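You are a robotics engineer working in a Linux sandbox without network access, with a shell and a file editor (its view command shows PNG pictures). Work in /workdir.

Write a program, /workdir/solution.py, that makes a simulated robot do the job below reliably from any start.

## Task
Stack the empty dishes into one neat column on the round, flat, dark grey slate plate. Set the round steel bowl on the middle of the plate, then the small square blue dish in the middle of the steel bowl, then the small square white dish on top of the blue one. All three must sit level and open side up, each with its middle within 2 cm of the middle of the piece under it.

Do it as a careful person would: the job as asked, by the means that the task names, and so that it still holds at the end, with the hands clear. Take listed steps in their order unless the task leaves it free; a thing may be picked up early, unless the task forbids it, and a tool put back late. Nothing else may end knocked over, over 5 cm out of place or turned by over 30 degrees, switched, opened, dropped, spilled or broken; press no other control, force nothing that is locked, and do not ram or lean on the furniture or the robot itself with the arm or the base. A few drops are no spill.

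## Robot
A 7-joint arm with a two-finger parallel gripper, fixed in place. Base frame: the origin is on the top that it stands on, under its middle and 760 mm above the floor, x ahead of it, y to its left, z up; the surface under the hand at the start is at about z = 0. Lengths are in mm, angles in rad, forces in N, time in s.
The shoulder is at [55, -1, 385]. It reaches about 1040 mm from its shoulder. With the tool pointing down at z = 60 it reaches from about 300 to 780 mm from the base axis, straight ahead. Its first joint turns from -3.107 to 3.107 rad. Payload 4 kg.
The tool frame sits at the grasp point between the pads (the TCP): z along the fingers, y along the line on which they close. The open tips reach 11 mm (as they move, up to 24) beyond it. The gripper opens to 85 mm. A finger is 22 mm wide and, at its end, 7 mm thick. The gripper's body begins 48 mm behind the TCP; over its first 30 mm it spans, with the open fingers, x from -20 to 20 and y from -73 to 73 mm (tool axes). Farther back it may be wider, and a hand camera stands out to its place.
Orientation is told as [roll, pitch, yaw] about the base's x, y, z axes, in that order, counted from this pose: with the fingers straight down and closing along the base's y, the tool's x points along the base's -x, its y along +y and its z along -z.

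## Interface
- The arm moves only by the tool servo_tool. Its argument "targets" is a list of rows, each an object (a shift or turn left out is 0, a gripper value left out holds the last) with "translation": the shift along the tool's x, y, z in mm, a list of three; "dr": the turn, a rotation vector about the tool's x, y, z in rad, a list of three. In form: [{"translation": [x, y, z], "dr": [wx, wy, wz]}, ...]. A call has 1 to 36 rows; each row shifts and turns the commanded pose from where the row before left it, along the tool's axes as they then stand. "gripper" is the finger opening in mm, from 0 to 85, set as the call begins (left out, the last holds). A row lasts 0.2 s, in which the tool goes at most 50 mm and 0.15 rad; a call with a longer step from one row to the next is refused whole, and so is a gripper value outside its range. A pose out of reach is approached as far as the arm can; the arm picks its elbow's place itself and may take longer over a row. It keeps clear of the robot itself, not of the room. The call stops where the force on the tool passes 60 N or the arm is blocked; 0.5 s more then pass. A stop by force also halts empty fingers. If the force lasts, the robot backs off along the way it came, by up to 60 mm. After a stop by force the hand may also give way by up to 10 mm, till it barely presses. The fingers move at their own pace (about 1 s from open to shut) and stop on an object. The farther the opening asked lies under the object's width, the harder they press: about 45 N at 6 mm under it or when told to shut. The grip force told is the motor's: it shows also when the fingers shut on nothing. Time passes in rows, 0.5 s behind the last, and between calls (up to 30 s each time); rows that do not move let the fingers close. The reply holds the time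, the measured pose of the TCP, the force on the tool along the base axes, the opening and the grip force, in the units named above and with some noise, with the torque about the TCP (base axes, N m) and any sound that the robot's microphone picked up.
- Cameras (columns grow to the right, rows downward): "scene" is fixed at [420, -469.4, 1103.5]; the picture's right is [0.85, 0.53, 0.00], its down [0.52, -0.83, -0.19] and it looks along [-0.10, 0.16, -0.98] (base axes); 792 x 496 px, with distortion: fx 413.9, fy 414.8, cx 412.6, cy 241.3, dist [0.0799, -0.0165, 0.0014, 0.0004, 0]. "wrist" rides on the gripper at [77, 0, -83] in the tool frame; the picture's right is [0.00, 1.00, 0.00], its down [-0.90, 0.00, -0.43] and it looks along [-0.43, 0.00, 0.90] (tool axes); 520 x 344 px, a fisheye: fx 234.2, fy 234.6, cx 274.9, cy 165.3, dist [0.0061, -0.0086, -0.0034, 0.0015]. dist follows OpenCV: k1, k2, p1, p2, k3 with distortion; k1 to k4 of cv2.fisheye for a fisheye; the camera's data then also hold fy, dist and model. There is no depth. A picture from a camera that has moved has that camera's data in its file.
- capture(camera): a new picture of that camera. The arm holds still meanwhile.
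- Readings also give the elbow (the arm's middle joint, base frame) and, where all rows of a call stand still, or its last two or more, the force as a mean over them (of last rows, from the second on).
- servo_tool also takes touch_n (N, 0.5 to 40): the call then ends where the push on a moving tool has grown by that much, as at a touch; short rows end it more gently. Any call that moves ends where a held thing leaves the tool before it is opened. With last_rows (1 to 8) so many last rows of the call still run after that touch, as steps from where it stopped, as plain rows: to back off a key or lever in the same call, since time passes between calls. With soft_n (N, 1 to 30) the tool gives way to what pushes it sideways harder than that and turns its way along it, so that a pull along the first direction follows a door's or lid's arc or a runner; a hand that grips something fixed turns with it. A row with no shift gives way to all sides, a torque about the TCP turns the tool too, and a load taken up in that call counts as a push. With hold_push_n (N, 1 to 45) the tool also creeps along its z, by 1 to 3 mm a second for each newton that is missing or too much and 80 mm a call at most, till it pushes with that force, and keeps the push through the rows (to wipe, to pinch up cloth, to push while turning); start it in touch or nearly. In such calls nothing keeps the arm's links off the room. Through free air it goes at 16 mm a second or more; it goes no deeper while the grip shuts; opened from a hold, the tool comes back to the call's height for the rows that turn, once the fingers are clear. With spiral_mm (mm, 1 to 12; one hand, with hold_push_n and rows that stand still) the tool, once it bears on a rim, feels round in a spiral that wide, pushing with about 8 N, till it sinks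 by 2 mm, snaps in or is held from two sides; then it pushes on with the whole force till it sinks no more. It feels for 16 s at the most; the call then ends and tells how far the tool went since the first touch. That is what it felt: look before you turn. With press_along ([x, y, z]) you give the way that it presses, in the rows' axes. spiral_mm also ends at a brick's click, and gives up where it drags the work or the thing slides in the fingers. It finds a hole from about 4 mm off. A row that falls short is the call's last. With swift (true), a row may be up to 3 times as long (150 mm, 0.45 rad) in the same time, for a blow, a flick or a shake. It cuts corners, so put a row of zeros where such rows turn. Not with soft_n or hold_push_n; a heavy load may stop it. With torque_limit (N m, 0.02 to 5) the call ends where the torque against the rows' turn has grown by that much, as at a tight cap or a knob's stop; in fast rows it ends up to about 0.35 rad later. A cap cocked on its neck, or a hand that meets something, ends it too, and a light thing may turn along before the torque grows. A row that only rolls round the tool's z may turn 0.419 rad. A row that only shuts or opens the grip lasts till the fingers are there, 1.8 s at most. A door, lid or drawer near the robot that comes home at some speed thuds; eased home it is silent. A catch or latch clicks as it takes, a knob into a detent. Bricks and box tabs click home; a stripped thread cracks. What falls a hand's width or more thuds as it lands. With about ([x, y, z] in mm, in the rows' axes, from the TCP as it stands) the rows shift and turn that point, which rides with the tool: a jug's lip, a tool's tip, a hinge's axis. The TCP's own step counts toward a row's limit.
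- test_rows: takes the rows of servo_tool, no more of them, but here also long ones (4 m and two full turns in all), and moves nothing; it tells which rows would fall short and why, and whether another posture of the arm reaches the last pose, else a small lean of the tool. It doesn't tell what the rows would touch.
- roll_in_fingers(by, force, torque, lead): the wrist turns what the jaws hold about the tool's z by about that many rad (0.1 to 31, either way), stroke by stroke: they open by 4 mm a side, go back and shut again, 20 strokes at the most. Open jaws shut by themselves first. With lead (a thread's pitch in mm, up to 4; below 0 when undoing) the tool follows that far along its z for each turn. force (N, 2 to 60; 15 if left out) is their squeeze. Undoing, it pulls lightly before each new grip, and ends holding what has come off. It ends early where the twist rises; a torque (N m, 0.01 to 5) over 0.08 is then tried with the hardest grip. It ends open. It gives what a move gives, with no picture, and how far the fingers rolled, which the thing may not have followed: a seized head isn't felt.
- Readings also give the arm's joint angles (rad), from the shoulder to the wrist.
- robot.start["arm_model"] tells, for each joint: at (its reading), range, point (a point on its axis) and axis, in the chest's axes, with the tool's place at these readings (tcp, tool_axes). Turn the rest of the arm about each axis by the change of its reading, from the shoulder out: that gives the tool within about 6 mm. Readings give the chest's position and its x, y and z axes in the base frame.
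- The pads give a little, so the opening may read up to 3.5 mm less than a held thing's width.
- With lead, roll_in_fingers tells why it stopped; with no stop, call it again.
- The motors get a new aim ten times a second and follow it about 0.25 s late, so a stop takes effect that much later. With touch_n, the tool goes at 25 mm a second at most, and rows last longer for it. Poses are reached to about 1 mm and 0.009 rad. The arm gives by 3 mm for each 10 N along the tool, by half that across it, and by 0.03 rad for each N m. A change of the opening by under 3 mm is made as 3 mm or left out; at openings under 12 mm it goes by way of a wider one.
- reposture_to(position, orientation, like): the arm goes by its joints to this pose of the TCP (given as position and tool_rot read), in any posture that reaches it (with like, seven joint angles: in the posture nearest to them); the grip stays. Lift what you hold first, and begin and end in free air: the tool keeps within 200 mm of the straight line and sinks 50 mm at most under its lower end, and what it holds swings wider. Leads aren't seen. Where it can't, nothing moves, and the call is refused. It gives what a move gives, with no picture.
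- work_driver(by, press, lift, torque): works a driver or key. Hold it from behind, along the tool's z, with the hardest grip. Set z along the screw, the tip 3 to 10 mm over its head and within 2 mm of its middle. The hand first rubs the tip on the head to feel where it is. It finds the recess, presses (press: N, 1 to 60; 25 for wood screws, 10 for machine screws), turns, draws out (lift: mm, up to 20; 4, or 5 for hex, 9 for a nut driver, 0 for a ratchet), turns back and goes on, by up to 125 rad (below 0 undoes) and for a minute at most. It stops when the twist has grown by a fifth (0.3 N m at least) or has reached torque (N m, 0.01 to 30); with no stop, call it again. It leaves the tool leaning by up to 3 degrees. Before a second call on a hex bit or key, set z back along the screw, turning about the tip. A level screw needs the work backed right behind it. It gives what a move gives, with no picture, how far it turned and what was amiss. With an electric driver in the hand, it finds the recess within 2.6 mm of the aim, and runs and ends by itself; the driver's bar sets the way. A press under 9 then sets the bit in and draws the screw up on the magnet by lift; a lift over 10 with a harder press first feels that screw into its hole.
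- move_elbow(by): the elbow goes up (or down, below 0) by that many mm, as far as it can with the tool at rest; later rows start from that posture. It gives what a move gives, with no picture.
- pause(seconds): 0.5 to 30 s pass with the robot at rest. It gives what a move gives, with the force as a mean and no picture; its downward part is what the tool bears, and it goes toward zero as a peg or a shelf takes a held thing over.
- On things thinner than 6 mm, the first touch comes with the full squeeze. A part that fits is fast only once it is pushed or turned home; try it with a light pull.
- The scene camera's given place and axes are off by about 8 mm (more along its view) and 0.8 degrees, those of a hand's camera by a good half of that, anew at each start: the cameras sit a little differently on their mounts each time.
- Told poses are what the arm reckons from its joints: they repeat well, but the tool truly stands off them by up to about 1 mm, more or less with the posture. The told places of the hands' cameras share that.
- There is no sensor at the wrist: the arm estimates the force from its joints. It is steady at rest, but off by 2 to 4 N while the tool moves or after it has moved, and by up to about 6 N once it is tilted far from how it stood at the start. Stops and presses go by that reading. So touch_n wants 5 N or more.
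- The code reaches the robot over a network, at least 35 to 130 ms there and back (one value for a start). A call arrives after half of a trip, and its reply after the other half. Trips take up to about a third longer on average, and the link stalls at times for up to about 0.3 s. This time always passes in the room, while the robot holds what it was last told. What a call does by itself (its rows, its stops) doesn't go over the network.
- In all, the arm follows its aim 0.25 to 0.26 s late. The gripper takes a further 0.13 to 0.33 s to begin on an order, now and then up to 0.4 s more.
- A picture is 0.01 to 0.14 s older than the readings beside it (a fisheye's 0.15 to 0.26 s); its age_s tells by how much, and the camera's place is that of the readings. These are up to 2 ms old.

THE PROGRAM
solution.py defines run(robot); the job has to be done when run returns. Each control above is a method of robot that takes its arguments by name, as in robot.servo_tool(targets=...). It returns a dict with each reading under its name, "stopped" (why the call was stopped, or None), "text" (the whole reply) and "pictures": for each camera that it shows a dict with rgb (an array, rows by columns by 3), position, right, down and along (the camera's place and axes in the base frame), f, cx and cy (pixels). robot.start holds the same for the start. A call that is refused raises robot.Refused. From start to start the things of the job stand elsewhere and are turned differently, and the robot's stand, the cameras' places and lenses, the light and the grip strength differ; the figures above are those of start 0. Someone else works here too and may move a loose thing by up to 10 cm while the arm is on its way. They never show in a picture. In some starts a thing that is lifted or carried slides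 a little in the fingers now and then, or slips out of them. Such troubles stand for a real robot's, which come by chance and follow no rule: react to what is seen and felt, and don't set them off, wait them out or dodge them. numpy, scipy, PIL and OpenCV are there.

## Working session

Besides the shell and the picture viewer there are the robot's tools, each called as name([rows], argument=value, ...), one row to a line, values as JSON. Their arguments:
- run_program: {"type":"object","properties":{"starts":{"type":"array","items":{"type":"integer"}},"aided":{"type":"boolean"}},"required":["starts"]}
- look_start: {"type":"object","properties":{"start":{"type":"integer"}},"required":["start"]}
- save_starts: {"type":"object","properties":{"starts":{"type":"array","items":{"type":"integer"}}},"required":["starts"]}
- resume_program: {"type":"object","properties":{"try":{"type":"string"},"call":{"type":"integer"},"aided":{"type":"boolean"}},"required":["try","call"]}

Start 0 reads:
time_s: 0.0
position: [143.5, -524.4, 244.5]
tool_rot: [-0.002, 0.0, 0.0]
wrist_force: [0.0, 0.0, 0.0]
torque: [0.0, 0.0, 0.0]
finger_gap: 85.1
grasp_force: 0.0
joint angles: [-1.375, 0.667, 0.068, 1.442, -0.049, 1.031, -1.688]
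elbow: [104.9, -256.9, 715.0]
chest position: [-0.0, 0.1, 384.9]
chest axes: [[1.0, 0.0, 0.0], [0.0, 1.0, 0.0], [0.0, 0.0, 1.0]]
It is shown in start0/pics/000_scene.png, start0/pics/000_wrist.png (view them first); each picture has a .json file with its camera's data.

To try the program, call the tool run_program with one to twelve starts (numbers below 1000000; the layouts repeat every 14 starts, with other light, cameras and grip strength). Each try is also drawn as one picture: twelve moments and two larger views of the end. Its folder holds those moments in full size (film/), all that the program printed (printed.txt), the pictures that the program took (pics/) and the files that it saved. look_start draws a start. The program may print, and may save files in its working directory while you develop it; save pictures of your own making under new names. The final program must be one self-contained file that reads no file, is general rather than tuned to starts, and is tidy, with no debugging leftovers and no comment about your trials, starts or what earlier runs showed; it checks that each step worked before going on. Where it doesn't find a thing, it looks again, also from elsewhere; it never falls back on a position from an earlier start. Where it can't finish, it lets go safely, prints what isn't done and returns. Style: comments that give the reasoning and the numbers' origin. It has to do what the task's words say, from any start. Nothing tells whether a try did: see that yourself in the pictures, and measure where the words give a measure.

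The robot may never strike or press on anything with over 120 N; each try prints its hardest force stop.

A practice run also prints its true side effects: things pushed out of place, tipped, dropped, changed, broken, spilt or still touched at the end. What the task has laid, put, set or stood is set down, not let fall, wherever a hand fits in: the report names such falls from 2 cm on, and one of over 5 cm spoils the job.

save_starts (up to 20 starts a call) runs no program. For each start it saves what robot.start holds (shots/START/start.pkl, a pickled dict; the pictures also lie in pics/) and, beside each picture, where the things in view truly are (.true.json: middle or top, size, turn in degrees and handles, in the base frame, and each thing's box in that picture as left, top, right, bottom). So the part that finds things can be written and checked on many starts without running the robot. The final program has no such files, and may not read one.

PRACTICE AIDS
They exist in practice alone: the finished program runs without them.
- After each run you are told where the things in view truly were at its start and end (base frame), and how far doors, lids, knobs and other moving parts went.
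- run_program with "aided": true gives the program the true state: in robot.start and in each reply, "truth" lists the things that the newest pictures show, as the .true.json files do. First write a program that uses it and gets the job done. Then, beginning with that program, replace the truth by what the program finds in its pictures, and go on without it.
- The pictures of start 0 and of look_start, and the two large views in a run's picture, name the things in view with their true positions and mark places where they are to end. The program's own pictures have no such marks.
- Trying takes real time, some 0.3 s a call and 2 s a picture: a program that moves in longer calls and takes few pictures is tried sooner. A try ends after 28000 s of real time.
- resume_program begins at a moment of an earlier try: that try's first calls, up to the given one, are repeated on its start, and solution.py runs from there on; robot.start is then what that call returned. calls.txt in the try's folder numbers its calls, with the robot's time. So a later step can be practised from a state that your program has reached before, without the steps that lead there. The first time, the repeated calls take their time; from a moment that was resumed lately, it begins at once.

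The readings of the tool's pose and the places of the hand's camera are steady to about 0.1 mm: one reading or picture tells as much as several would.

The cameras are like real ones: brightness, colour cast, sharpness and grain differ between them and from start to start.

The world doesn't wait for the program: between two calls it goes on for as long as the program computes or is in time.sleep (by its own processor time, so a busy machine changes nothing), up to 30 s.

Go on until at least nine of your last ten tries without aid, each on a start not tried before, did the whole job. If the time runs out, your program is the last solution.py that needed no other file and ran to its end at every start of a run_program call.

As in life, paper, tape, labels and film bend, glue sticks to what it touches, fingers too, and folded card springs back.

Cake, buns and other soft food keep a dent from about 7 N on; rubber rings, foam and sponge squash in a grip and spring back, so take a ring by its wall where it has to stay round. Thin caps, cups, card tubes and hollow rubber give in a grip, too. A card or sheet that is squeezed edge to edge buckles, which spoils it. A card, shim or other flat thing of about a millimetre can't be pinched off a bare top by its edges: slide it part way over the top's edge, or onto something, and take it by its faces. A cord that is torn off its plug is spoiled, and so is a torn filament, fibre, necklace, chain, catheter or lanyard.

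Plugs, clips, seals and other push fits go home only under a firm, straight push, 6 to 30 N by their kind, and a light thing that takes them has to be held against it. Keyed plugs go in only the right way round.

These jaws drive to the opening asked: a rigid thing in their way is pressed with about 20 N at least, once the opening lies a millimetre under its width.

```bash
cd /workdir; ls -laR . | head -50; cat start0/pics/*.json; nproc; free -g; python3 -c "import cv2, scipy, numpy; print(cv2.__version__, scipy.__version__, numpy.__version__)"
```

```text
.:
total 16
drwxr-xr-x  4 agent agent 4096 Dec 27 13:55 .
drwxr-xr-x 22 root  root  4096 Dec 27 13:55 ..
drwxr-xr-x  2 agent agent 4096 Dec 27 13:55 pics
drwxr-xr-x  3 agent agent 4096 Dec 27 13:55 start0

./pics:
total 8
drwxr-xr-x 2 agent agent 4096 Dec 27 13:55 .
drwxr-xr-x 4 agent agent 4096 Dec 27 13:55 ..

./start0:
total 12
drwxr-xr-x 3 agent agent 4096 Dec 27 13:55 .
drwxr-xr-x 4 agent agent 4096 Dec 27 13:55 ..
drwxr-xr-x 2 agent agent 4096 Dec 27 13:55 pics

./start0/pics:
total 840
drwxr-xr-x 2 agent agent   4096 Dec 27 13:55 .
drwxr-xr-x 3 agent agent   4096 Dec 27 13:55 ..
-rw-r--r-- 1 agent agent    273 Jan  1  1970 000_scene.json
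-rw-r--r-- 1 agent agent 540515 Jan  1  1970 000_scene.png
-rw-r--r-- 1 agent agent    271 Jan  1  1970 000_wrist.json
-rw-r--r-- 1 agent agent 300419 Jan  1  1970 000_wrist.png
{"position": [420.0, -469.4, 1103.5], "right": [0.8455, 0.534, 0.0], "down": [0.5247, -0.8306, -0.1867], "along": [-0.0997, 0.1579, -0.9824], "f": 413.9, "cx": 412.6, "cy": 241.3, "fy": 414.8, "dist": [0.0799, -0.0165, 0.0014, 0.0004, 0], "model": "radial", "age_s": 0.114}{"position": [65.9, -524.8, 327.2], "right": [0.0013, 1.0, -0.0014], "down": [0.9023, -0.0006, 0.4311], "along": [0.4311, -0.0019, -0.9023], "f": 234.2, "cx": 274.9, "cy": 165.3, "fy": 234.6, "dist": [0.0061, -0.0086, -0.0034, 0.0015], "model": "fisheye", "age_s": 0.231}2
               total        used        free      shared  buff/cache   available
Mem:               3           0           3           0           0           3
Swap:              0           0           0
4.12.0 1.16.1 2.3.5
```

View /workdir/start0/pics/000_scene.png

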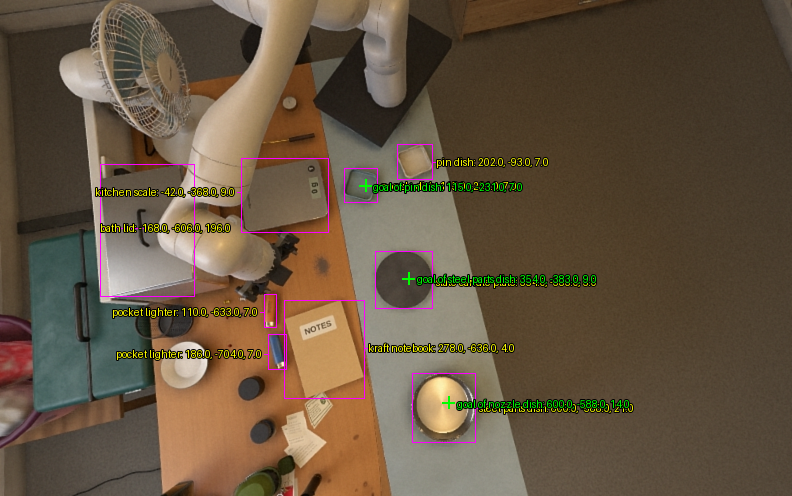

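View /workdir/start0/pics/000_wrist.png

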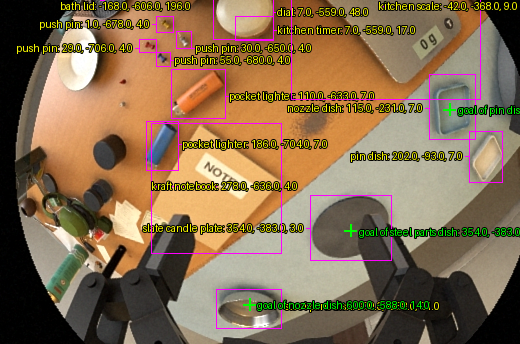

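save_starts(starts=[0,1,2,3,4,5,6,7,8,9,10,11,12,13,14,15,16,17,18,19])

```text
shots/0: start.pkl, pics/000_scene.true.json, pics/000_wrist.true.json
shots/1: start.pkl, pics/000_scene.true.json, pics/000_wrist.true.json
shots/2: start.pkl, pics/000_scene.true.json, pics/000_wrist.true.json
shots/3: start.pkl, pics/000_scene.true.json, pics/000_wrist.true.json
shots/4: start.pkl, pics/000_scene.true.json, pics/000_wrist.true.json
shots/5: start.pkl, pics/000_scene.true.json, pics/000_wrist.true.json
shots/6: start.pkl, pics/000_scene.true.json, pics/000_wrist.true.json
shots/7: start.pkl, pics/000_scene.true.json, pics/000_wrist.true.json
shots/8: start.pkl, pics/000_scene.true.json, pics/000_wrist.true.json
shots/9: start.pkl, pics/000_scene.true.json, pics/000_wrist.true.json
shots/10: start.pkl, pics/000_scene.true.json, pics/000_wrist.true.json
shots/11: start.pkl, pics/000_scene.true.json, pics/000_wrist.true.json
shots/12: start.pkl, pics/000_scene.true.json, pics/000_wrist.true.json
shots/13: start.pkl, pics/000_scene.true.json, pics/000_wrist.true.json
shots/14: start.pkl, pics/000_scene.true.json, pics/000_wrist.true.json
shots/15: start.pkl, pics/000_scene.true.json, pics/000_wrist.true.json
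shots/16: start.pkl, pics/000_scene.true.json, pics/000_wrist.true.json
shots/17: start.pkl, pics/000_scene.true.json, pics/000_wrist.true.json
shots/18: start.pkl, pics/000_scene.true.json, pics/000_wrist.true.json
shots/19: start.pkl, pics/000_scene.true.json, pics/000_wrist.true.json
```

```bash
cd /workdir; ls shots/0 shots/0/pics; cat shots/0/pics/000_scene.true.json; echo; python3 -c "
import pickle
d=pickle.load(open('shots/0/start.pkl','rb'))
for k,v in d.items():
    if k=='pictures':
        for c,p in v.items():
            print(c,{a:(b if a!='rgb' else b.shape) for a,b in p.items()})
    else: print(k,repr(v))
"
```

```text
shots/0:
pics
start.pkl

shots/0/pics:
000_scene.json
000_scene.png
000_scene.true.json
000_wrist.json
000_wrist.png
000_wrist.true.json
{"time_s": 0.0, "things": [{"name": "steel parts dish", "centre": [600.0, -588.0, 21.0], "size": [150.0, 146.0, 42.0], "yaw": 37.0, "tilt": 0, "foot_top_z": [0.0, 42.0], "box": [412, 373, 475, 442]}, {"name": "slate candle plate", "centre": [354.0, -383.0, 3.0], "size": [150.0, 150.0, 6.0], "yaw": 124.0, "tilt": 0, "foot_top_z": [0.0, 6.0], "box": [375, 251, 432, 308]}, {"name": "nozzle dish", "centre": [115.0, -231.0, 7.0], "size": [80.0, 80.0, 14.0], "yaw": 19.0, "tilt": 0, "foot_top_z": [0.0, 14.0], "box": [344, 168, 377, 202]}, {"name": "parts dish", "top": [600.0, -588.0, 14.0], "size": [94.0, 94.0], "yaw": 37.0}, {"name": "pin dish", "centre": [202.0, -93.0, 7.0], "size": [80.0, 80.0, 14.0], "yaw": -125.0, "tilt": 0, "foot_top_z": [0.0, 14.0], "box": [397, 144, 432, 179]}, {"name": "dial", "centre": [7.0, -559.0, 48.0], "moves": "turns", "axis": [0.0, 0.0, -1.0], "pivot": [7.0, -559.0, 39.0], "now": 0.0, "shut_open": [0.0, 355.0]}, {"name": "pocket lighter", "centre": [110.0, -633.0, 7.0], "size":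 [25.0, 14.0, 81.0], "yaw": -147.0, "tilt": 90, "foot_top_z": [-1.0, 15.0], "box": [264, 294, 276, 327]}, {"name": "kitchen timer", "centre": [7.0, -559.0, 17.0], "size": [62.0, 62.0, 34.0], "yaw": 135.0, "tilt": 0, "foot_top_z": [0.0, 35.0]}, {"name": "push pin", "centre": [30.0, -650.0, 4.0], "size": [9.0, 9.0, 22.0], "yaw": 135.0, "tilt": 94, "foot_top_z": [-2.0, 11.0]}, {"name": "kraft notebook", "centre": [278.0, -636.0, 4.0], "size": [148.0, 200.0, 7.0], "yaw": 52.0, "tilt": 0, "foot_top_z": [0.0, 7.0], "box": [284, 300, 364, 398]}, {"name": "pocket lighter", "centre": [186.0, -704.0, 7.0], "size": [25.0, 14.0, 81.0], "yaw": -129.0, "tilt": 90, "foot_top_z": [-1.0, 15.0], "box": [268, 334, 286, 369]}, {"name": "push pin", "centre": [55.0, -680.0, 4.0], "size": [9.0, 9.0, 22.0], "yaw": 135.0, "tilt": 94, "foot_top_z": [-2.0, 11.0]}, {"name": "push pin", "centre": [1.0, -678.0, 4.0], "size": [9.0, 9.0, 22.0], "yaw": 135.0, "tilt": 94, "foot_top_z": [-2.0, 11.0]}, {"name": "push pin", "centre": [29.0, -706.0, 4.0], "size": [9.0, 9.0, 22.0], "yaw": 135.0, "tilt": 94, "foot_top_z": [-2.0, 11.0]}, {"name": "bath lid", "centre": [-168.0, -606.0, 196.0], "size": [262.0, 168.0, 31.0], "yaw": 135.0, "tilt": 0, "foot_top_z": [180.0, 211.0], "handles": [[-168.0, -606.0, 206.0]], "box": [100, 164, 194, 296]}, {"name": "kitchen scale", "centre": [-42.0, -368.0, 9.0], "size": [170.0, 220.0, 18.0], "yaw": 135.0, "tilt": 0, "foot_top_z": [0.0, 18.0], "box": [241, 158, 328, 232]}]}
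stopped None
text 'time_s: 0.0\nposition: [143.5, -524.4, 244.5]\ntool_rot: [-0.002, 0.0, 0.0]\nwrist_force: [0.0, 0.0, 0.0]\ntorque: [0.0, 0.0, 0.0]\nfinger_gap: 85.1\ngrasp_force: 0.0\njoint angles: [-1.375, 0.667, 0.068, 1.442, -0.049, 1.031, -1.688]\nelbow: [104.9, -256.9, 715.0]\nchest position: [-0.0, 0.1, 384.9]\nchest axes: [[1.0, 0.0, 0.0], [0.0, 1.0, 0.0], [0.0, 0.0, 1.0]]'
time_s 0.0
position [143.5, -524.4, 244.5]
tool_rot [-0.002, 0.0, 0.0]
wrist_force [0.0, 0.0, 0.0]
torque [0.0, 0.0, 0.0]
finger_gap 85.1
grasp_force 0.0
joint angles [-1.375, 0.667, 0.068, 1.442, -0.049, 1.031, -1.688]
elbow [104.9, -256.9, 715.0]
chest position [-0.0, 0.1, 384.9]
chest axes [[1.0, 0.0, 0.0], [0.0, 1.0, 0.0], [0.0, 0.0, 1.0]]
scene {'position': array([ 420. , -469.4, 1103.5]), 'right': array([0.8455, 0.534 , 0.    ]), 'down': array([ 0.5247, -0.8306, -0.1867]), 'along': array([-0.0997,  0.1579, -0.9824]), 'f': 413.9, 'cx': 412.6, 'cy': 241.3, 'fy': 414.8, 'dist': array([ 0.0799, -0.0165,  0.0014,  0.0004,  0.    ]), 'model': 'radial', 'age_s': 0.114, 'rgb': (496, 792, 3)}
wrist {'position': array([  65.9, -524.8,  327.2]), 'right': array([ 0.0013,  1.    , -0.0014]), 'down': array([ 9.023e-01, -6.000e-04,  4.311e-01]), 'along': array([ 0.4311, -0.0019, -0.9023]), 'f': 234.2, 'cx': 274.9, 'cy': 165.3, 'fy': 234.6, 'dist': array([ 0.0061, -0.0086, -0.0034,  0.0015]), 'model': 'fisheye', 'age_s': 0.231, 'rgb': (344, 520, 3)}
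arm_model {'at': [-1.37567, 0.66741, 0.0672, 1.44251, -0.04835, 1.03236, -1.68808], 'range': [[-3.05433, 3.05433], [-2.19911, 2.19911], [-3.05433, 3.05433], [0.03491, 2.53073], [-3.05433, 3.05433], [-2.04204, 2.04204], [-3.05433, 3.05433]], 'point': [[60.0, 0.0, -128.3], [54.7, -1.0, 0.0], [73.7, -130.0, 165.3], [105.3, -256.9, 330.2], [132.6, -433.8, 223.2], [143.4, -524.1, 169.0], [143.6, -524.3, 1.5]], 'axis': [[0.0, 0.0, 1.0], [0.981, 0.1939, 0.0], [-0.12, 0.6073, -0.7854], [0.989, 0.1417, -0.0416], [-0.1007, 0.853, 0.512], [0.9931, 0.1173, -0.0001], [0.0, 0.0009, 1.0]], 'slides': [False, False, False, False, False, False, False], 'tcp': [143.6, -524.4, -140.5], 'tool_axes': [[-1.0, -0.0003, 0.0], [-0.0003, 1.0, -0.0009], [0.0, -0.0009, -1.0]]}
```

```bash
cd /workdir; python3 -c "
import json,pickle
for s in range(20):
    d=pickle.load(open(f'shots/{s}/start.pkl','rb'))
    p=d['pictures']['scene']
    print(s,d['position'],d['tool_rot'],p['position'],p['along'],p['f'],p['rgb'].shape, d['pictures']['wrist']['f'],d['pictures']['wrist']['rgb'].shape)
    t=json.load(open(f'shots/{s}/pics/000_scene.true.json'))
    print(str(t)[:100])
"
```

```text
0 [143.5, -524.4, 244.5] [-0.002, 0.0, 0.0] [ 420.  -469.4 1103.5] [-0.0997  0.1579 -0.9824] 413.9 (496, 792, 3) 234.2 (344, 520, 3)
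{'time_s': 0.0, 'things': [{'name': 'steel parts dish', 'centre': [600.0, -588.0, 21.0], 'size': [15
1 [277.8, 375.8, 298.4] [0.0, 0.0, 0.0] [ 519.9  269.3 1128.5] [-0.182   0.0841 -0.9797] 600.1 (496, 792, 3) 234.2 (344, 520, 3)
{'time_s': 0.0, 'things': [{'name': 'steel parts dish', 'centre': [622.0, 675.0, 21.0], 'size': [150
2 [452.6, -301.0, 302.2] [0.0, 0.0, 0.0] [ 358.7 -663.  1046.1] [ 0.0019  0.3655 -0.9308] 672.3 (496, 792, 3) 234.2 (344, 520, 3)
{'time_s': 0.0, 'things': [{'name': 'steel parts dish', 'centre': [639.0, -552.0, 21.0], 'size': [15
3 [472.3, -84.7, 327.8] [0.0, 0.0, 0.0] [ 438.5 -403.7 1061.6] [-0.1907  0.0787 -0.9785] 392.4 (496, 792, 3) 234.2 (344, 520, 3)
{'time_s': 0.0, 'things': [{'name': 'steel parts dish', 'centre': [123.0, -175.0, 21.0], 'size': [15
4 [574.9, 120.8, 234.0] [0.0, 0.0, -0.002] [ 163.   509.  1443.1] [-0.0762 -0.324  -0.943 ] 672.3 (496, 792, 3) 234.2 (344, 520, 3)
{'time_s': 0.0, 'things': [{'name': 'steel parts dish', 'centre': [-233.0, 108.0, 21.0], 'size': [15
5 [12.3, 459.5, 287.0] [0.0, 0.0, 0.0] [ 480.8  205.4 1132.8] [-0.1569  0.2034 -0.9664] 568.6 (496, 792, 3) 234.2 (344, 520, 3)
{'time_s': 0.0, 'things': [{'name': 'steel parts dish', 'centre': [662.0, 731.0, 21.0], 'size': [150
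6 [418.3, 387.6, 272.1] [0.0, 0.0, 0.0] [ 914.7   86.9 1055.6] [-0.3239  0.0394 -0.9453] 398.4 (496, 792, 3) 234.2 (344, 520, 3)
{'time_s': 0.0, 'things': [{'name': 'steel parts dish', 'centre': [934.0, -10.0, 21.0], 'size': [150
7 [539.5, -63.1, 290.5] [0.0, 0.002, -0.002] [ 458.9 -254.9 1485.5] [-0.0951  0.1843 -0.9783] 672.3 (496, 792, 3) 234.2 (344, 520, 3)
{'time_s': 0.0, 'things': [{'name': 'steel parts dish', 'centre': [733.0, 14.0, 21.0], 'size': [150.
8 [22.7, -469.7, 259.3] [0.0, 0.0, 0.0] [ 364.  -156.2 1096.1] [-0.0649 -0.223  -0.9727] 660.0 (496, 792, 3) 234.2 (344, 520, 3)
{'time_s': 0.0, 'things': [{'name': 'steel parts dish', 'centre': [644.0, -588.0, 21.0], 'size': [15
9 [559.5, -67.1, 328.4] [0.0, 0.0, 0.0] [ 446.9 -459.3 1083.5] [-0.0748  0.1161 -0.9904] 390.9 (496, 792, 3) 234.2 (344, 520, 3)
{'time_s': 0.0, 'things': [{'name': 'steel parts dish', 'centre': [664.0, -613.0, 21.0], 'size': [15
10 [226.0, 390.3, 228.3] [0.002, -0.002, 0.002] [ 619.4  188.8 1115.8] [-0.2519  0.1334 -0.9585] 577.4 (496, 792, 3) 234.2 (344, 520, 3)
{'time_s': 0.0, 'things': [{'name': 'steel parts dish', 'centre': [671.0, 647.0, 21.0], 'size': [150
11 [366.2, 204.6, 229.0] [0.0, 0.0, 0.0] [ 217.5  533.4 1087.3] [ 0.2088 -0.1309 -0.9692] 618.1 (496, 792, 3) 234.2 (344, 520, 3)
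{'time_s': 0.0, 'things': [{'name': 'steel parts dish', 'centre': [742.0, 690.0, 21.0], 'size': [150
12 [142.9, 524.0, 244.7] [0.0, -0.002, 0.0] [ 646.1  235.  1065.1] [-0.3159  0.0939 -0.9441] 617.8 (496, 792, 3) 234.2 (344, 520, 3)
{'time_s': 0.0, 'things': [{'name': 'steel parts dish', 'centre': [650.0, 614.0, 21.0], 'size': [150
13 [479.5, 137.8, 311.2] [0.0, -0.002, 0.0] [ 788.  -116.6 1028.6] [-0.2692  0.1109 -0.9567] 532.6 (496, 792, 3) 234.2 (344, 520, 3)
{'time_s': 0.0, 'things': [{'name': 'steel parts dish', 'centre': [258.0, -29.0, 21.0], 'size': [150
14 [499.3, -214.3, 314.9] [0.0, 0.0, 0.0] [ 209.  -374.  1082.4] [ 0.097   0.0632 -0.9933] 606.5 (496, 792, 3) 234.2 (344, 520, 3)
{'time_s': 0.0, 'things': [{'name': 'steel parts dish', 'centre': [600.0, -588.0, 21.0], 'size': [15
15 [391.6, 423.4, 230.6] [0.0, 0.0, 0.0] [ 695.8  252.8 1082.7] [-0.3514  0.1109 -0.9297] 634.8 (496, 792, 3) 234.2 (344, 520, 3)
{'time_s': 0.0, 'things': [{'name': 'steel parts dish', 'centre': [622.0, 675.0, 21.0], 'size': [150
16 [535.3, -92.7, 258.1] [0.0, 0.0, 0.002] [ 237.3 -578.3 1043. ] [ 0.1264  0.3375 -0.9328] 611.6 (496, 792, 3) 234.2 (344, 520, 3)
{'time_s': 0.0, 'things': [{'name': 'steel parts dish', 'centre': [639.0, -552.0, 21.0], 'size': [15
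17 [54.9, -509.0, 276.0] [0.0, -0.002, 0.002] [ 274.1 -630.3 1084.9] [ 0.0757  0.2537 -0.9643] 672.3 (496, 792, 3) 234.2 (344, 520, 3)
{'time_s': 0.0, 'things': [{'name': 'steel parts dish', 'centre': [123.0, -175.0, 21.0], 'size': [15
18 [477.3, 260.4, 328.3] [0.0, -0.002, 0.0] [ -51.9  402.7 1110. ] [ 0.0889 -0.3569 -0.9299] 537.6 (496, 792, 3) 234.2 (344, 520, 3)
{'time_s': 0.0, 'things': [{'name': 'steel parts dish', 'centre': [-233.0, 108.0, 21.0], 'size': [15
19 [33.8, 527.8, 219.0] [0.0, -0.002, 0.002] [ 718.9  502.5 1096.7] [-0.3332 -0.0865 -0.9389] 480.9 (496, 792, 3) 234.2 (344, 520, 3)
{'time_s': 0.0, 'things': [{'name': 'steel parts dish', 'centre': [662.0, 731.0, 21.0], 'size': [150
```

```bash
cd /workdir; python3 -c "
import json,pickle,numpy as np
for s in range(20):
    t=json.load(open(f'shots/{s}/pics/000_scene.true.json'))
    print('---',s)
    for x in t['things']:
        if any(k in x['name'] for k in ['dish','slate']) and 'centre' in x:
            print('  ',x['name'],x['centre'],x['size'],x['yaw'],x.get('box'), 'r=%.0f'%np.hypot(*x['centre'][:2]))
    if s<14: print('   others:',sorted(set(x['name'] for x in t['things'])))
"
python3 -c "
import pickle,cv2,numpy as np
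for k in range(5):
    ims=[]
    for s in range(4*k,4*k+4):
        d=pickle.load(open(f'shots/{s}/start.pkl','rb'))
        im=d['pictures']['scene']['rgb'][:,:,::-1].copy()
        cv2.putText(im,str(s),(10,30),0,1,(0,255,255),2)
        ims.append(im)
    cv2.imwrite(f'/tmp/m{k}.png',np.vstack([np.hstack(ims[:2]),np.hstack(ims[2:])]))
"
```

```text
--- 0
   steel parts dish [600.0, -588.0, 21.0] [150.0, 146.0, 42.0] 37.0 [412, 373, 475, 442] r=840
   slate candle plate [354.0, -383.0, 3.0] [150.0, 150.0, 6.0] 124.0 [375, 251, 432, 308] r=522
   nozzle dish [115.0, -231.0, 7.0] [80.0, 80.0, 14.0] 19.0 [344, 168, 377, 202] r=258
   pin dish [202.0, -93.0, 7.0] [80.0, 80.0, 14.0] -125.0 [397, 144, 432, 179] r=222
   others: ['bath lid', 'dial', 'kitchen scale', 'kitchen timer', 'kraft notebook', 'nozzle dish', 'parts dish', 'pin dish', 'pocket lighter', 'push pin', 'slate candle plate', 'steel parts dish']
--- 1
   steel parts dish [622.0, 675.0, 21.0] [150.0, 146.0, 42.0] 80.0 [604, 276, 694, 364] r=918
   slate candle plate [442.0, 367.0, 3.0] [150.0, 150.0, 6.0] 21.0 [403, 260, 485, 342] r=575
   nozzle dish [223.0, 257.0, 7.0] [80.0, 80.0, 14.0] -36.0 [316, 195, 366, 243] r=340
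   pin dish [262.0, 127.0, 7.0] [80.0, 80.0, 14.0] -65.0 [257, 238, 314, 294] r=291
   others: ['nozzle dish', 'parts dish', 'pin dish', 'slate candle plate', 'steel parts dish']
--- 2
   steel parts dish [639.0, -552.0, 21.0] [150.0, 146.0, 42.0] -111.0 [577, 383, 689, 497] r=844
   slate candle plate [468.0, -400.0, 3.0] [150.0, 150.0, 6.0] -83.0 [453, 295, 549, 390] r=616
   nozzle dish [141.0, -243.0, 7.0] [80.0, 80.0, 14.0] 173.0 [271, 227, 324, 276] r=281
   pin dish [339.0, -266.0, 7.0] [80.0, 80.0, 14.0] 36.0 [386, 231, 449, 291] r=431
   others: ['nozzle dish', 'parts dish', 'pin dish', 'slate candle plate', 'steel parts dish']
--- 3
   steel parts dish [123.0, -175.0, 21.0] [150.0, 146.0, 42.0] -130.0 [421, 160, 475, 212] r=214
   slate candle plate [256.0, -372.0, 3.0] [150.0, 150.0, 6.0] -33.0 [375, 233, 429, 288] r=452
   nozzle dish [601.0, -512.0, 7.0] [80.0, 80.0, 14.0] -83.0 [384, 387, 425, 431] r=790
   pin dish [434.0, -597.0, 7.0] [80.0, 80.0, 14.0] -94.0 [329, 339, 367, 378] r=738
   others: ['can cap', 'dial', 'gift voucher', 'jar of beads', 'kitchen timer', 'kraft notebook', 'nozzle dish', 'parking ticket', 'parts dish', 'pin dish', 'pocket lighter', 'slate candle plate', 'steel parts dish', 'torch tail cap']
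--- 4
   steel parts dish [-233.0, 108.0, 21.0] [150.0, 146.0, 42.0] 56.0 [503, 212, 571, 276] r=257
   slate candle plate [296.0, -78.0, 3.0] [150.0, 150.0, 6.0] 79.0 [256, 195, 322, 258] r=306
   nozzle dish [465.0, 89.0, 7.0] [80.0, 80.0, 14.0] 82.0 [206, 293, 245, 333] r=473
   pin dish [582.0, 60.0, 7.0] [80.0, 80.0, 14.0] 92.0 [149, 291, 191, 334] r=585
   others: ['candle snuffer', 'desk fan', 'desk fan speed dial', 'desk fan vanes', 'dial', 'kitchen scale', 'kitchen scale tare button', 'nozzle dish', 'parts dish', 'pin dish', 'slate candle plate', 'steel parts dish', 'tealight', 'ultrasonic bath power button', 'ultrasonic bath timer knob', 'votive candle']
--- 5
   steel parts dish [662.0, 731.0, 21.0] [150.0, 146.0, 42.0] -61.0 [608, 195, 686, 268] r=986
   slate candle plate [340.0, 272.0, 3.0] [150.0, 150.0, 6.0] 141.0 [340, 279, 415, 355] r=435
   nozzle dish [199.0, 361.0, 7.0] [80.0, 80.0, 14.0] -48.0 [330, 219, 371, 261] r=412
   pin dish [269.0, 124.0, 7.0] [80.0, 80.0, 14.0] 109.0 [275, 330, 326, 381] r=296
   others: ['nozzle dish', 'parts dish', 'pin dish', 'slate candle plate', 'steel parts dish']
--- 6
   steel parts dish [934.0, -10.0, 21.0] [150.0, 146.0, 42.0] -28.0 [339, 365, 405, 437] r=934
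   slate candle plate [595.0, 46.0, 3.0] [150.0, 150.0, 6.0] 11.0 [356, 236, 412, 289] r=597
   nozzle dish [370.0, -81.0, 7.0] [80.0, 80.0, 14.0] 140.0 [315, 175, 351, 208] r=379
   pin dish [367.0, 69.0, 7.0] [80.0, 80.0, 14.0] -39.0 [367, 169, 402, 202] r=373
   others: ['nozzle dish', 'parts dish', 'pin dish', 'slate candle plate', 'steel parts dish']
--- 7
   steel parts dish [733.0, 14.0, 21.0] [150.0, 146.0, 42.0] -114.0 [558, 285, 630, 357] r=733
   slate candle plate [413.0, 18.0, 3.0] [150.0, 150.0, 6.0] -165.0 [423, 220, 489, 286] r=413
   nozzle dish [203.0, 27.0, 7.0] [80.0, 80.0, 14.0] 156.0 [353, 184, 399, 230] r=205
   pin dish [-183.0, -6.0, 7.0] [80.0, 80.0, 14.0] -37.0 [198, 123, 242, 165] r=183
   others: ['gift voucher', 'kraft notebook', 'nozzle dish', 'paper tab', 'parking ticket', 'parts dish', 'pin dish', 'pocket torch', 'ring box lid', 'slate candle plate', 'steel parts dish', 'till receipt', 'torch tail cap', 'velvet ring box']
--- 8
   steel parts dish [644.0, -588.0, 21.0] [150.0, 146.0, 42.0] 64.0 [130, 140, 222, 227] r=872
   slate candle plate [432.0, -407.0, 3.0] [150.0, 150.0, 6.0] -11.0 [286, 214, 374, 302] r=594
   nozzle dish [135.0, -309.0, 7.0] [80.0, 80.0, 14.0] 130.0 [484, 235, 546, 296] r=337
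   pin dish [238.0, -185.0, 7.0] [80.0, 80.0, 14.0] 22.0 [446, 322, 510, 387] r=301
   others: ['bath lid', 'dial', 'kitchen scale', 'kitchen scale tare button', 'kitchen timer', 'nozzle dish', 'parts dish', 'pin dish', 'pocket lighter', 'push pin', 'slate candle plate', 'steel parts dish', 'ultrasonic bath', 'ultrasonic bath power button', 'ultrasonic bath timer knob']
--- 9
   steel parts dish [664.0, -613.0, 21.0] [150.0, 146.0, 42.0] 147.0 [420, 362, 479, 425] r=904
   slate candle plate [430.0, -399.0, 3.0] [150.0, 150.0, 6.0] 17.0 [390, 246, 444, 300] r=587
   nozzle dish [206.0, -260.0, 7.0] [80.0, 80.0, 14.0] 166.0 [359, 171, 396, 207] r=332
   pin dish [280.0, -133.0, 7.0] [80.0, 80.0, 14.0] -158.0 [408, 151, 439, 183] r=310
   others: ['nozzle dish', 'parts dish', 'pin dish', 'slate candle plate', 'steel parts dish']
--- 10
   steel parts dish [671.0, 647.0, 21.0] [150.0, 146.0, 42.0] 171.0 [606, 279, 691, 361] r=932
   slate candle plate [317.0, 390.0, 3.0] [150.0, 150.0, 6.0] 50.0 [395, 192, 469, 263] r=503
   nozzle dish [284.0, 73.0, 7.0] [80.0, 80.0, 14.0] 63.0 [258, 264, 302, 307] r=293
   pin dish [359.0, 242.0, 7.0] [80.0, 80.0, 14.0] -42.0 [351, 255, 399, 302] r=433
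   others: ['nozzle dish', 'parts dish', 'pin dish', 'slate candle plate', 'steel parts dish']
--- 11
   steel parts dish [742.0, 690.0, 21.0] [150.0, 146.0, 42.0] 87.0 [135, 155, 224, 238] r=1013
   slate candle plate [576.0, 525.0, 3.0] [150.0, 150.0, 6.0] -79.0 [271, 190, 356, 271] r=779
   nozzle dish [378.0, 386.0, 7.0] [80.0, 80.0, 14.0] 160.0 [414, 254, 466, 306] r=540
   pin dish [211.0, 342.0, 7.0] [80.0, 80.0, 14.0] 44.0 [489, 320, 543, 376] r=402
   others: ['candle snuffer', 'dial', 'kitchen scale', 'kitchen scale tare button', 'kitchen timer', 'kraft notebook', 'nozzle dish', 'parts dish', 'pin dish', 'pocket lighter', 'push pin', 'slate candle plate', 'steel parts dish', 'ultrasonic bath timer knob']
--- 12
   steel parts dish [650.0, 614.0, 21.0] [150.0, 146.0, 42.0] 111.0 [592, 348, 690, 448] r=894
   slate candle plate [465.0, 433.0, 3.0] [150.0, 150.0, 6.0] 93.0 [446, 282, 534, 369] r=635
   nozzle dish [346.0, 286.0, 7.0] [80.0, 80.0, 14.0] 29.0 [358, 256, 417, 313] r=449
   pin dish [285.0, 86.0, 7.0] [80.0, 80.0, 14.0] 156.0 [242, 260, 295, 309] r=298
   others: ['nozzle dish', 'parts dish', 'pin dish', 'slate candle plate', 'steel parts dish']
--- 13
   steel parts dish [258.0, -29.0, 21.0] [150.0, 146.0, 42.0] 138.0 [322, 107, 396, 175] r=260
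   slate candle plate [488.0, -34.0, 3.0] [150.0, 150.0, 6.0] -70.0 [362, 210, 437, 283] r=489
   nozzle dish [698.0, 104.0, 7.0] [80.0, 80.0, 14.0] -12.0 [484, 292, 533, 340] r=706
   pin dish [867.0, 6.0, 7.0] [80.0, 80.0, 14.0] 59.0 [475, 398, 524, 453] r=867
   others: ['dial', 'gift voucher', 'kitchen scale', 'kitchen timer', 'kraft notebook', 'nozzle dish', 'parts dish', 'pin dish', 'pocket lighter', 'push pin', 'slate candle plate', 'steel parts dish']
--- 14
   steel parts dish [600.0, -588.0, 21.0] [150.0, 146.0, 42.0] 37.0 [586, 149, 673, 234] r=840
   slate candle plate [354.0, -383.0, 3.0] [150.0, 150.0, 6.0] 124.0 [412, 206, 495, 289] r=522
   nozzle dish [115.0, -231.0, 7.0] [80.0, 80.0, 14.0] 19.0 [281, 288, 335, 340] r=258
   pin dish [202.0, -93.0, 7.0] [80.0, 80.0, 14.0] -125.0 [244, 203, 299, 258] r=222
--- 15
   steel parts dish [622.0, 675.0, 21.0] [150.0, 146.0, 42.0] 80.0 [593, 316, 687, 408] r=918
   slate candle plate [442.0, 367.0, 3.0] [150.0, 150.0, 6.0] 21.0 [383, 280, 469, 364] r=575
   nozzle dish [223.0, 257.0, 7.0] [80.0, 80.0, 14.0] -36.0 [305, 204, 357, 254] r=340
   pin dish [262.0, 127.0, 7.0] [80.0, 80.0, 14.0] -65.0 [238, 241, 297, 297] r=291
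--- 16
   steel parts dish [639.0, -552.0, 21.0] [150.0, 146.0, 42.0] -111.0 [593, 324, 692, 420] r=844
   slate candle plate [468.0, -400.0, 3.0] [150.0, 150.0, 6.0] -83.0 [459, 283, 546, 369] r=616
   nozzle dish [141.0, -243.0, 7.0] [80.0, 80.0, 14.0] 173.0 [268, 281, 320, 334] r=281
   pin dish [339.0, -266.0, 7.0] [80.0, 80.0, 14.0] 36.0 [376, 252, 434, 309] r=431
--- 17
   steel parts dish [123.0, -175.0, 21.0] [150.0, 146.0, 42.0] -130.0 [196, 133, 291, 222] r=214
   slate candle plate [256.0, -372.0, 3.0] [150.0, 150.0, 6.0] -33.0 [311, 227, 404, 319] r=452
   nozzle dish [601.0, -512.0, 7.0] [80.0, 80.0, 14.0] -83.0 [558, 263, 623, 325] r=790
   pin dish [434.0, -597.0, 7.0] [80.0, 80.0, 14.0] -94.0 [478, 346, 539, 407] r=738
--- 18
   steel parts dish [-233.0, 108.0, 21.0] [150.0, 146.0, 42.0] 56.0 [498, 284, 574, 358] r=257
   slate candle plate [296.0, -78.0, 3.0] [150.0, 150.0, 6.0] 79.0 [284, 158, 350, 219] r=306
   nozzle dish [465.0, 89.0, 7.0] [80.0, 80.0, 14.0] 82.0 [194, 214, 243, 257] r=473
   pin dish [582.0, 60.0, 7.0] [80.0, 80.0, 14.0] 92.0 [150, 191, 196, 231] r=585
--- 19
   steel parts dish [662.0, 731.0, 21.0] [150.0, 146.0, 42.0] -61.0 [493, 385, 569, 467] r=986
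   slate candle plate [340.0, 272.0, 3.0] [150.0, 150.0, 6.0] 141.0 [332, 206, 393, 264] r=435
   nozzle dish [199.0, 361.0, 7.0] [80.0, 80.0, 14.0] -48.0 [393, 173, 432, 210] r=412
   pin dish [269.0, 124.0, 7.0] [80.0, 80.0, 14.0] 109.0 [297, 179, 330, 210] r=296
```

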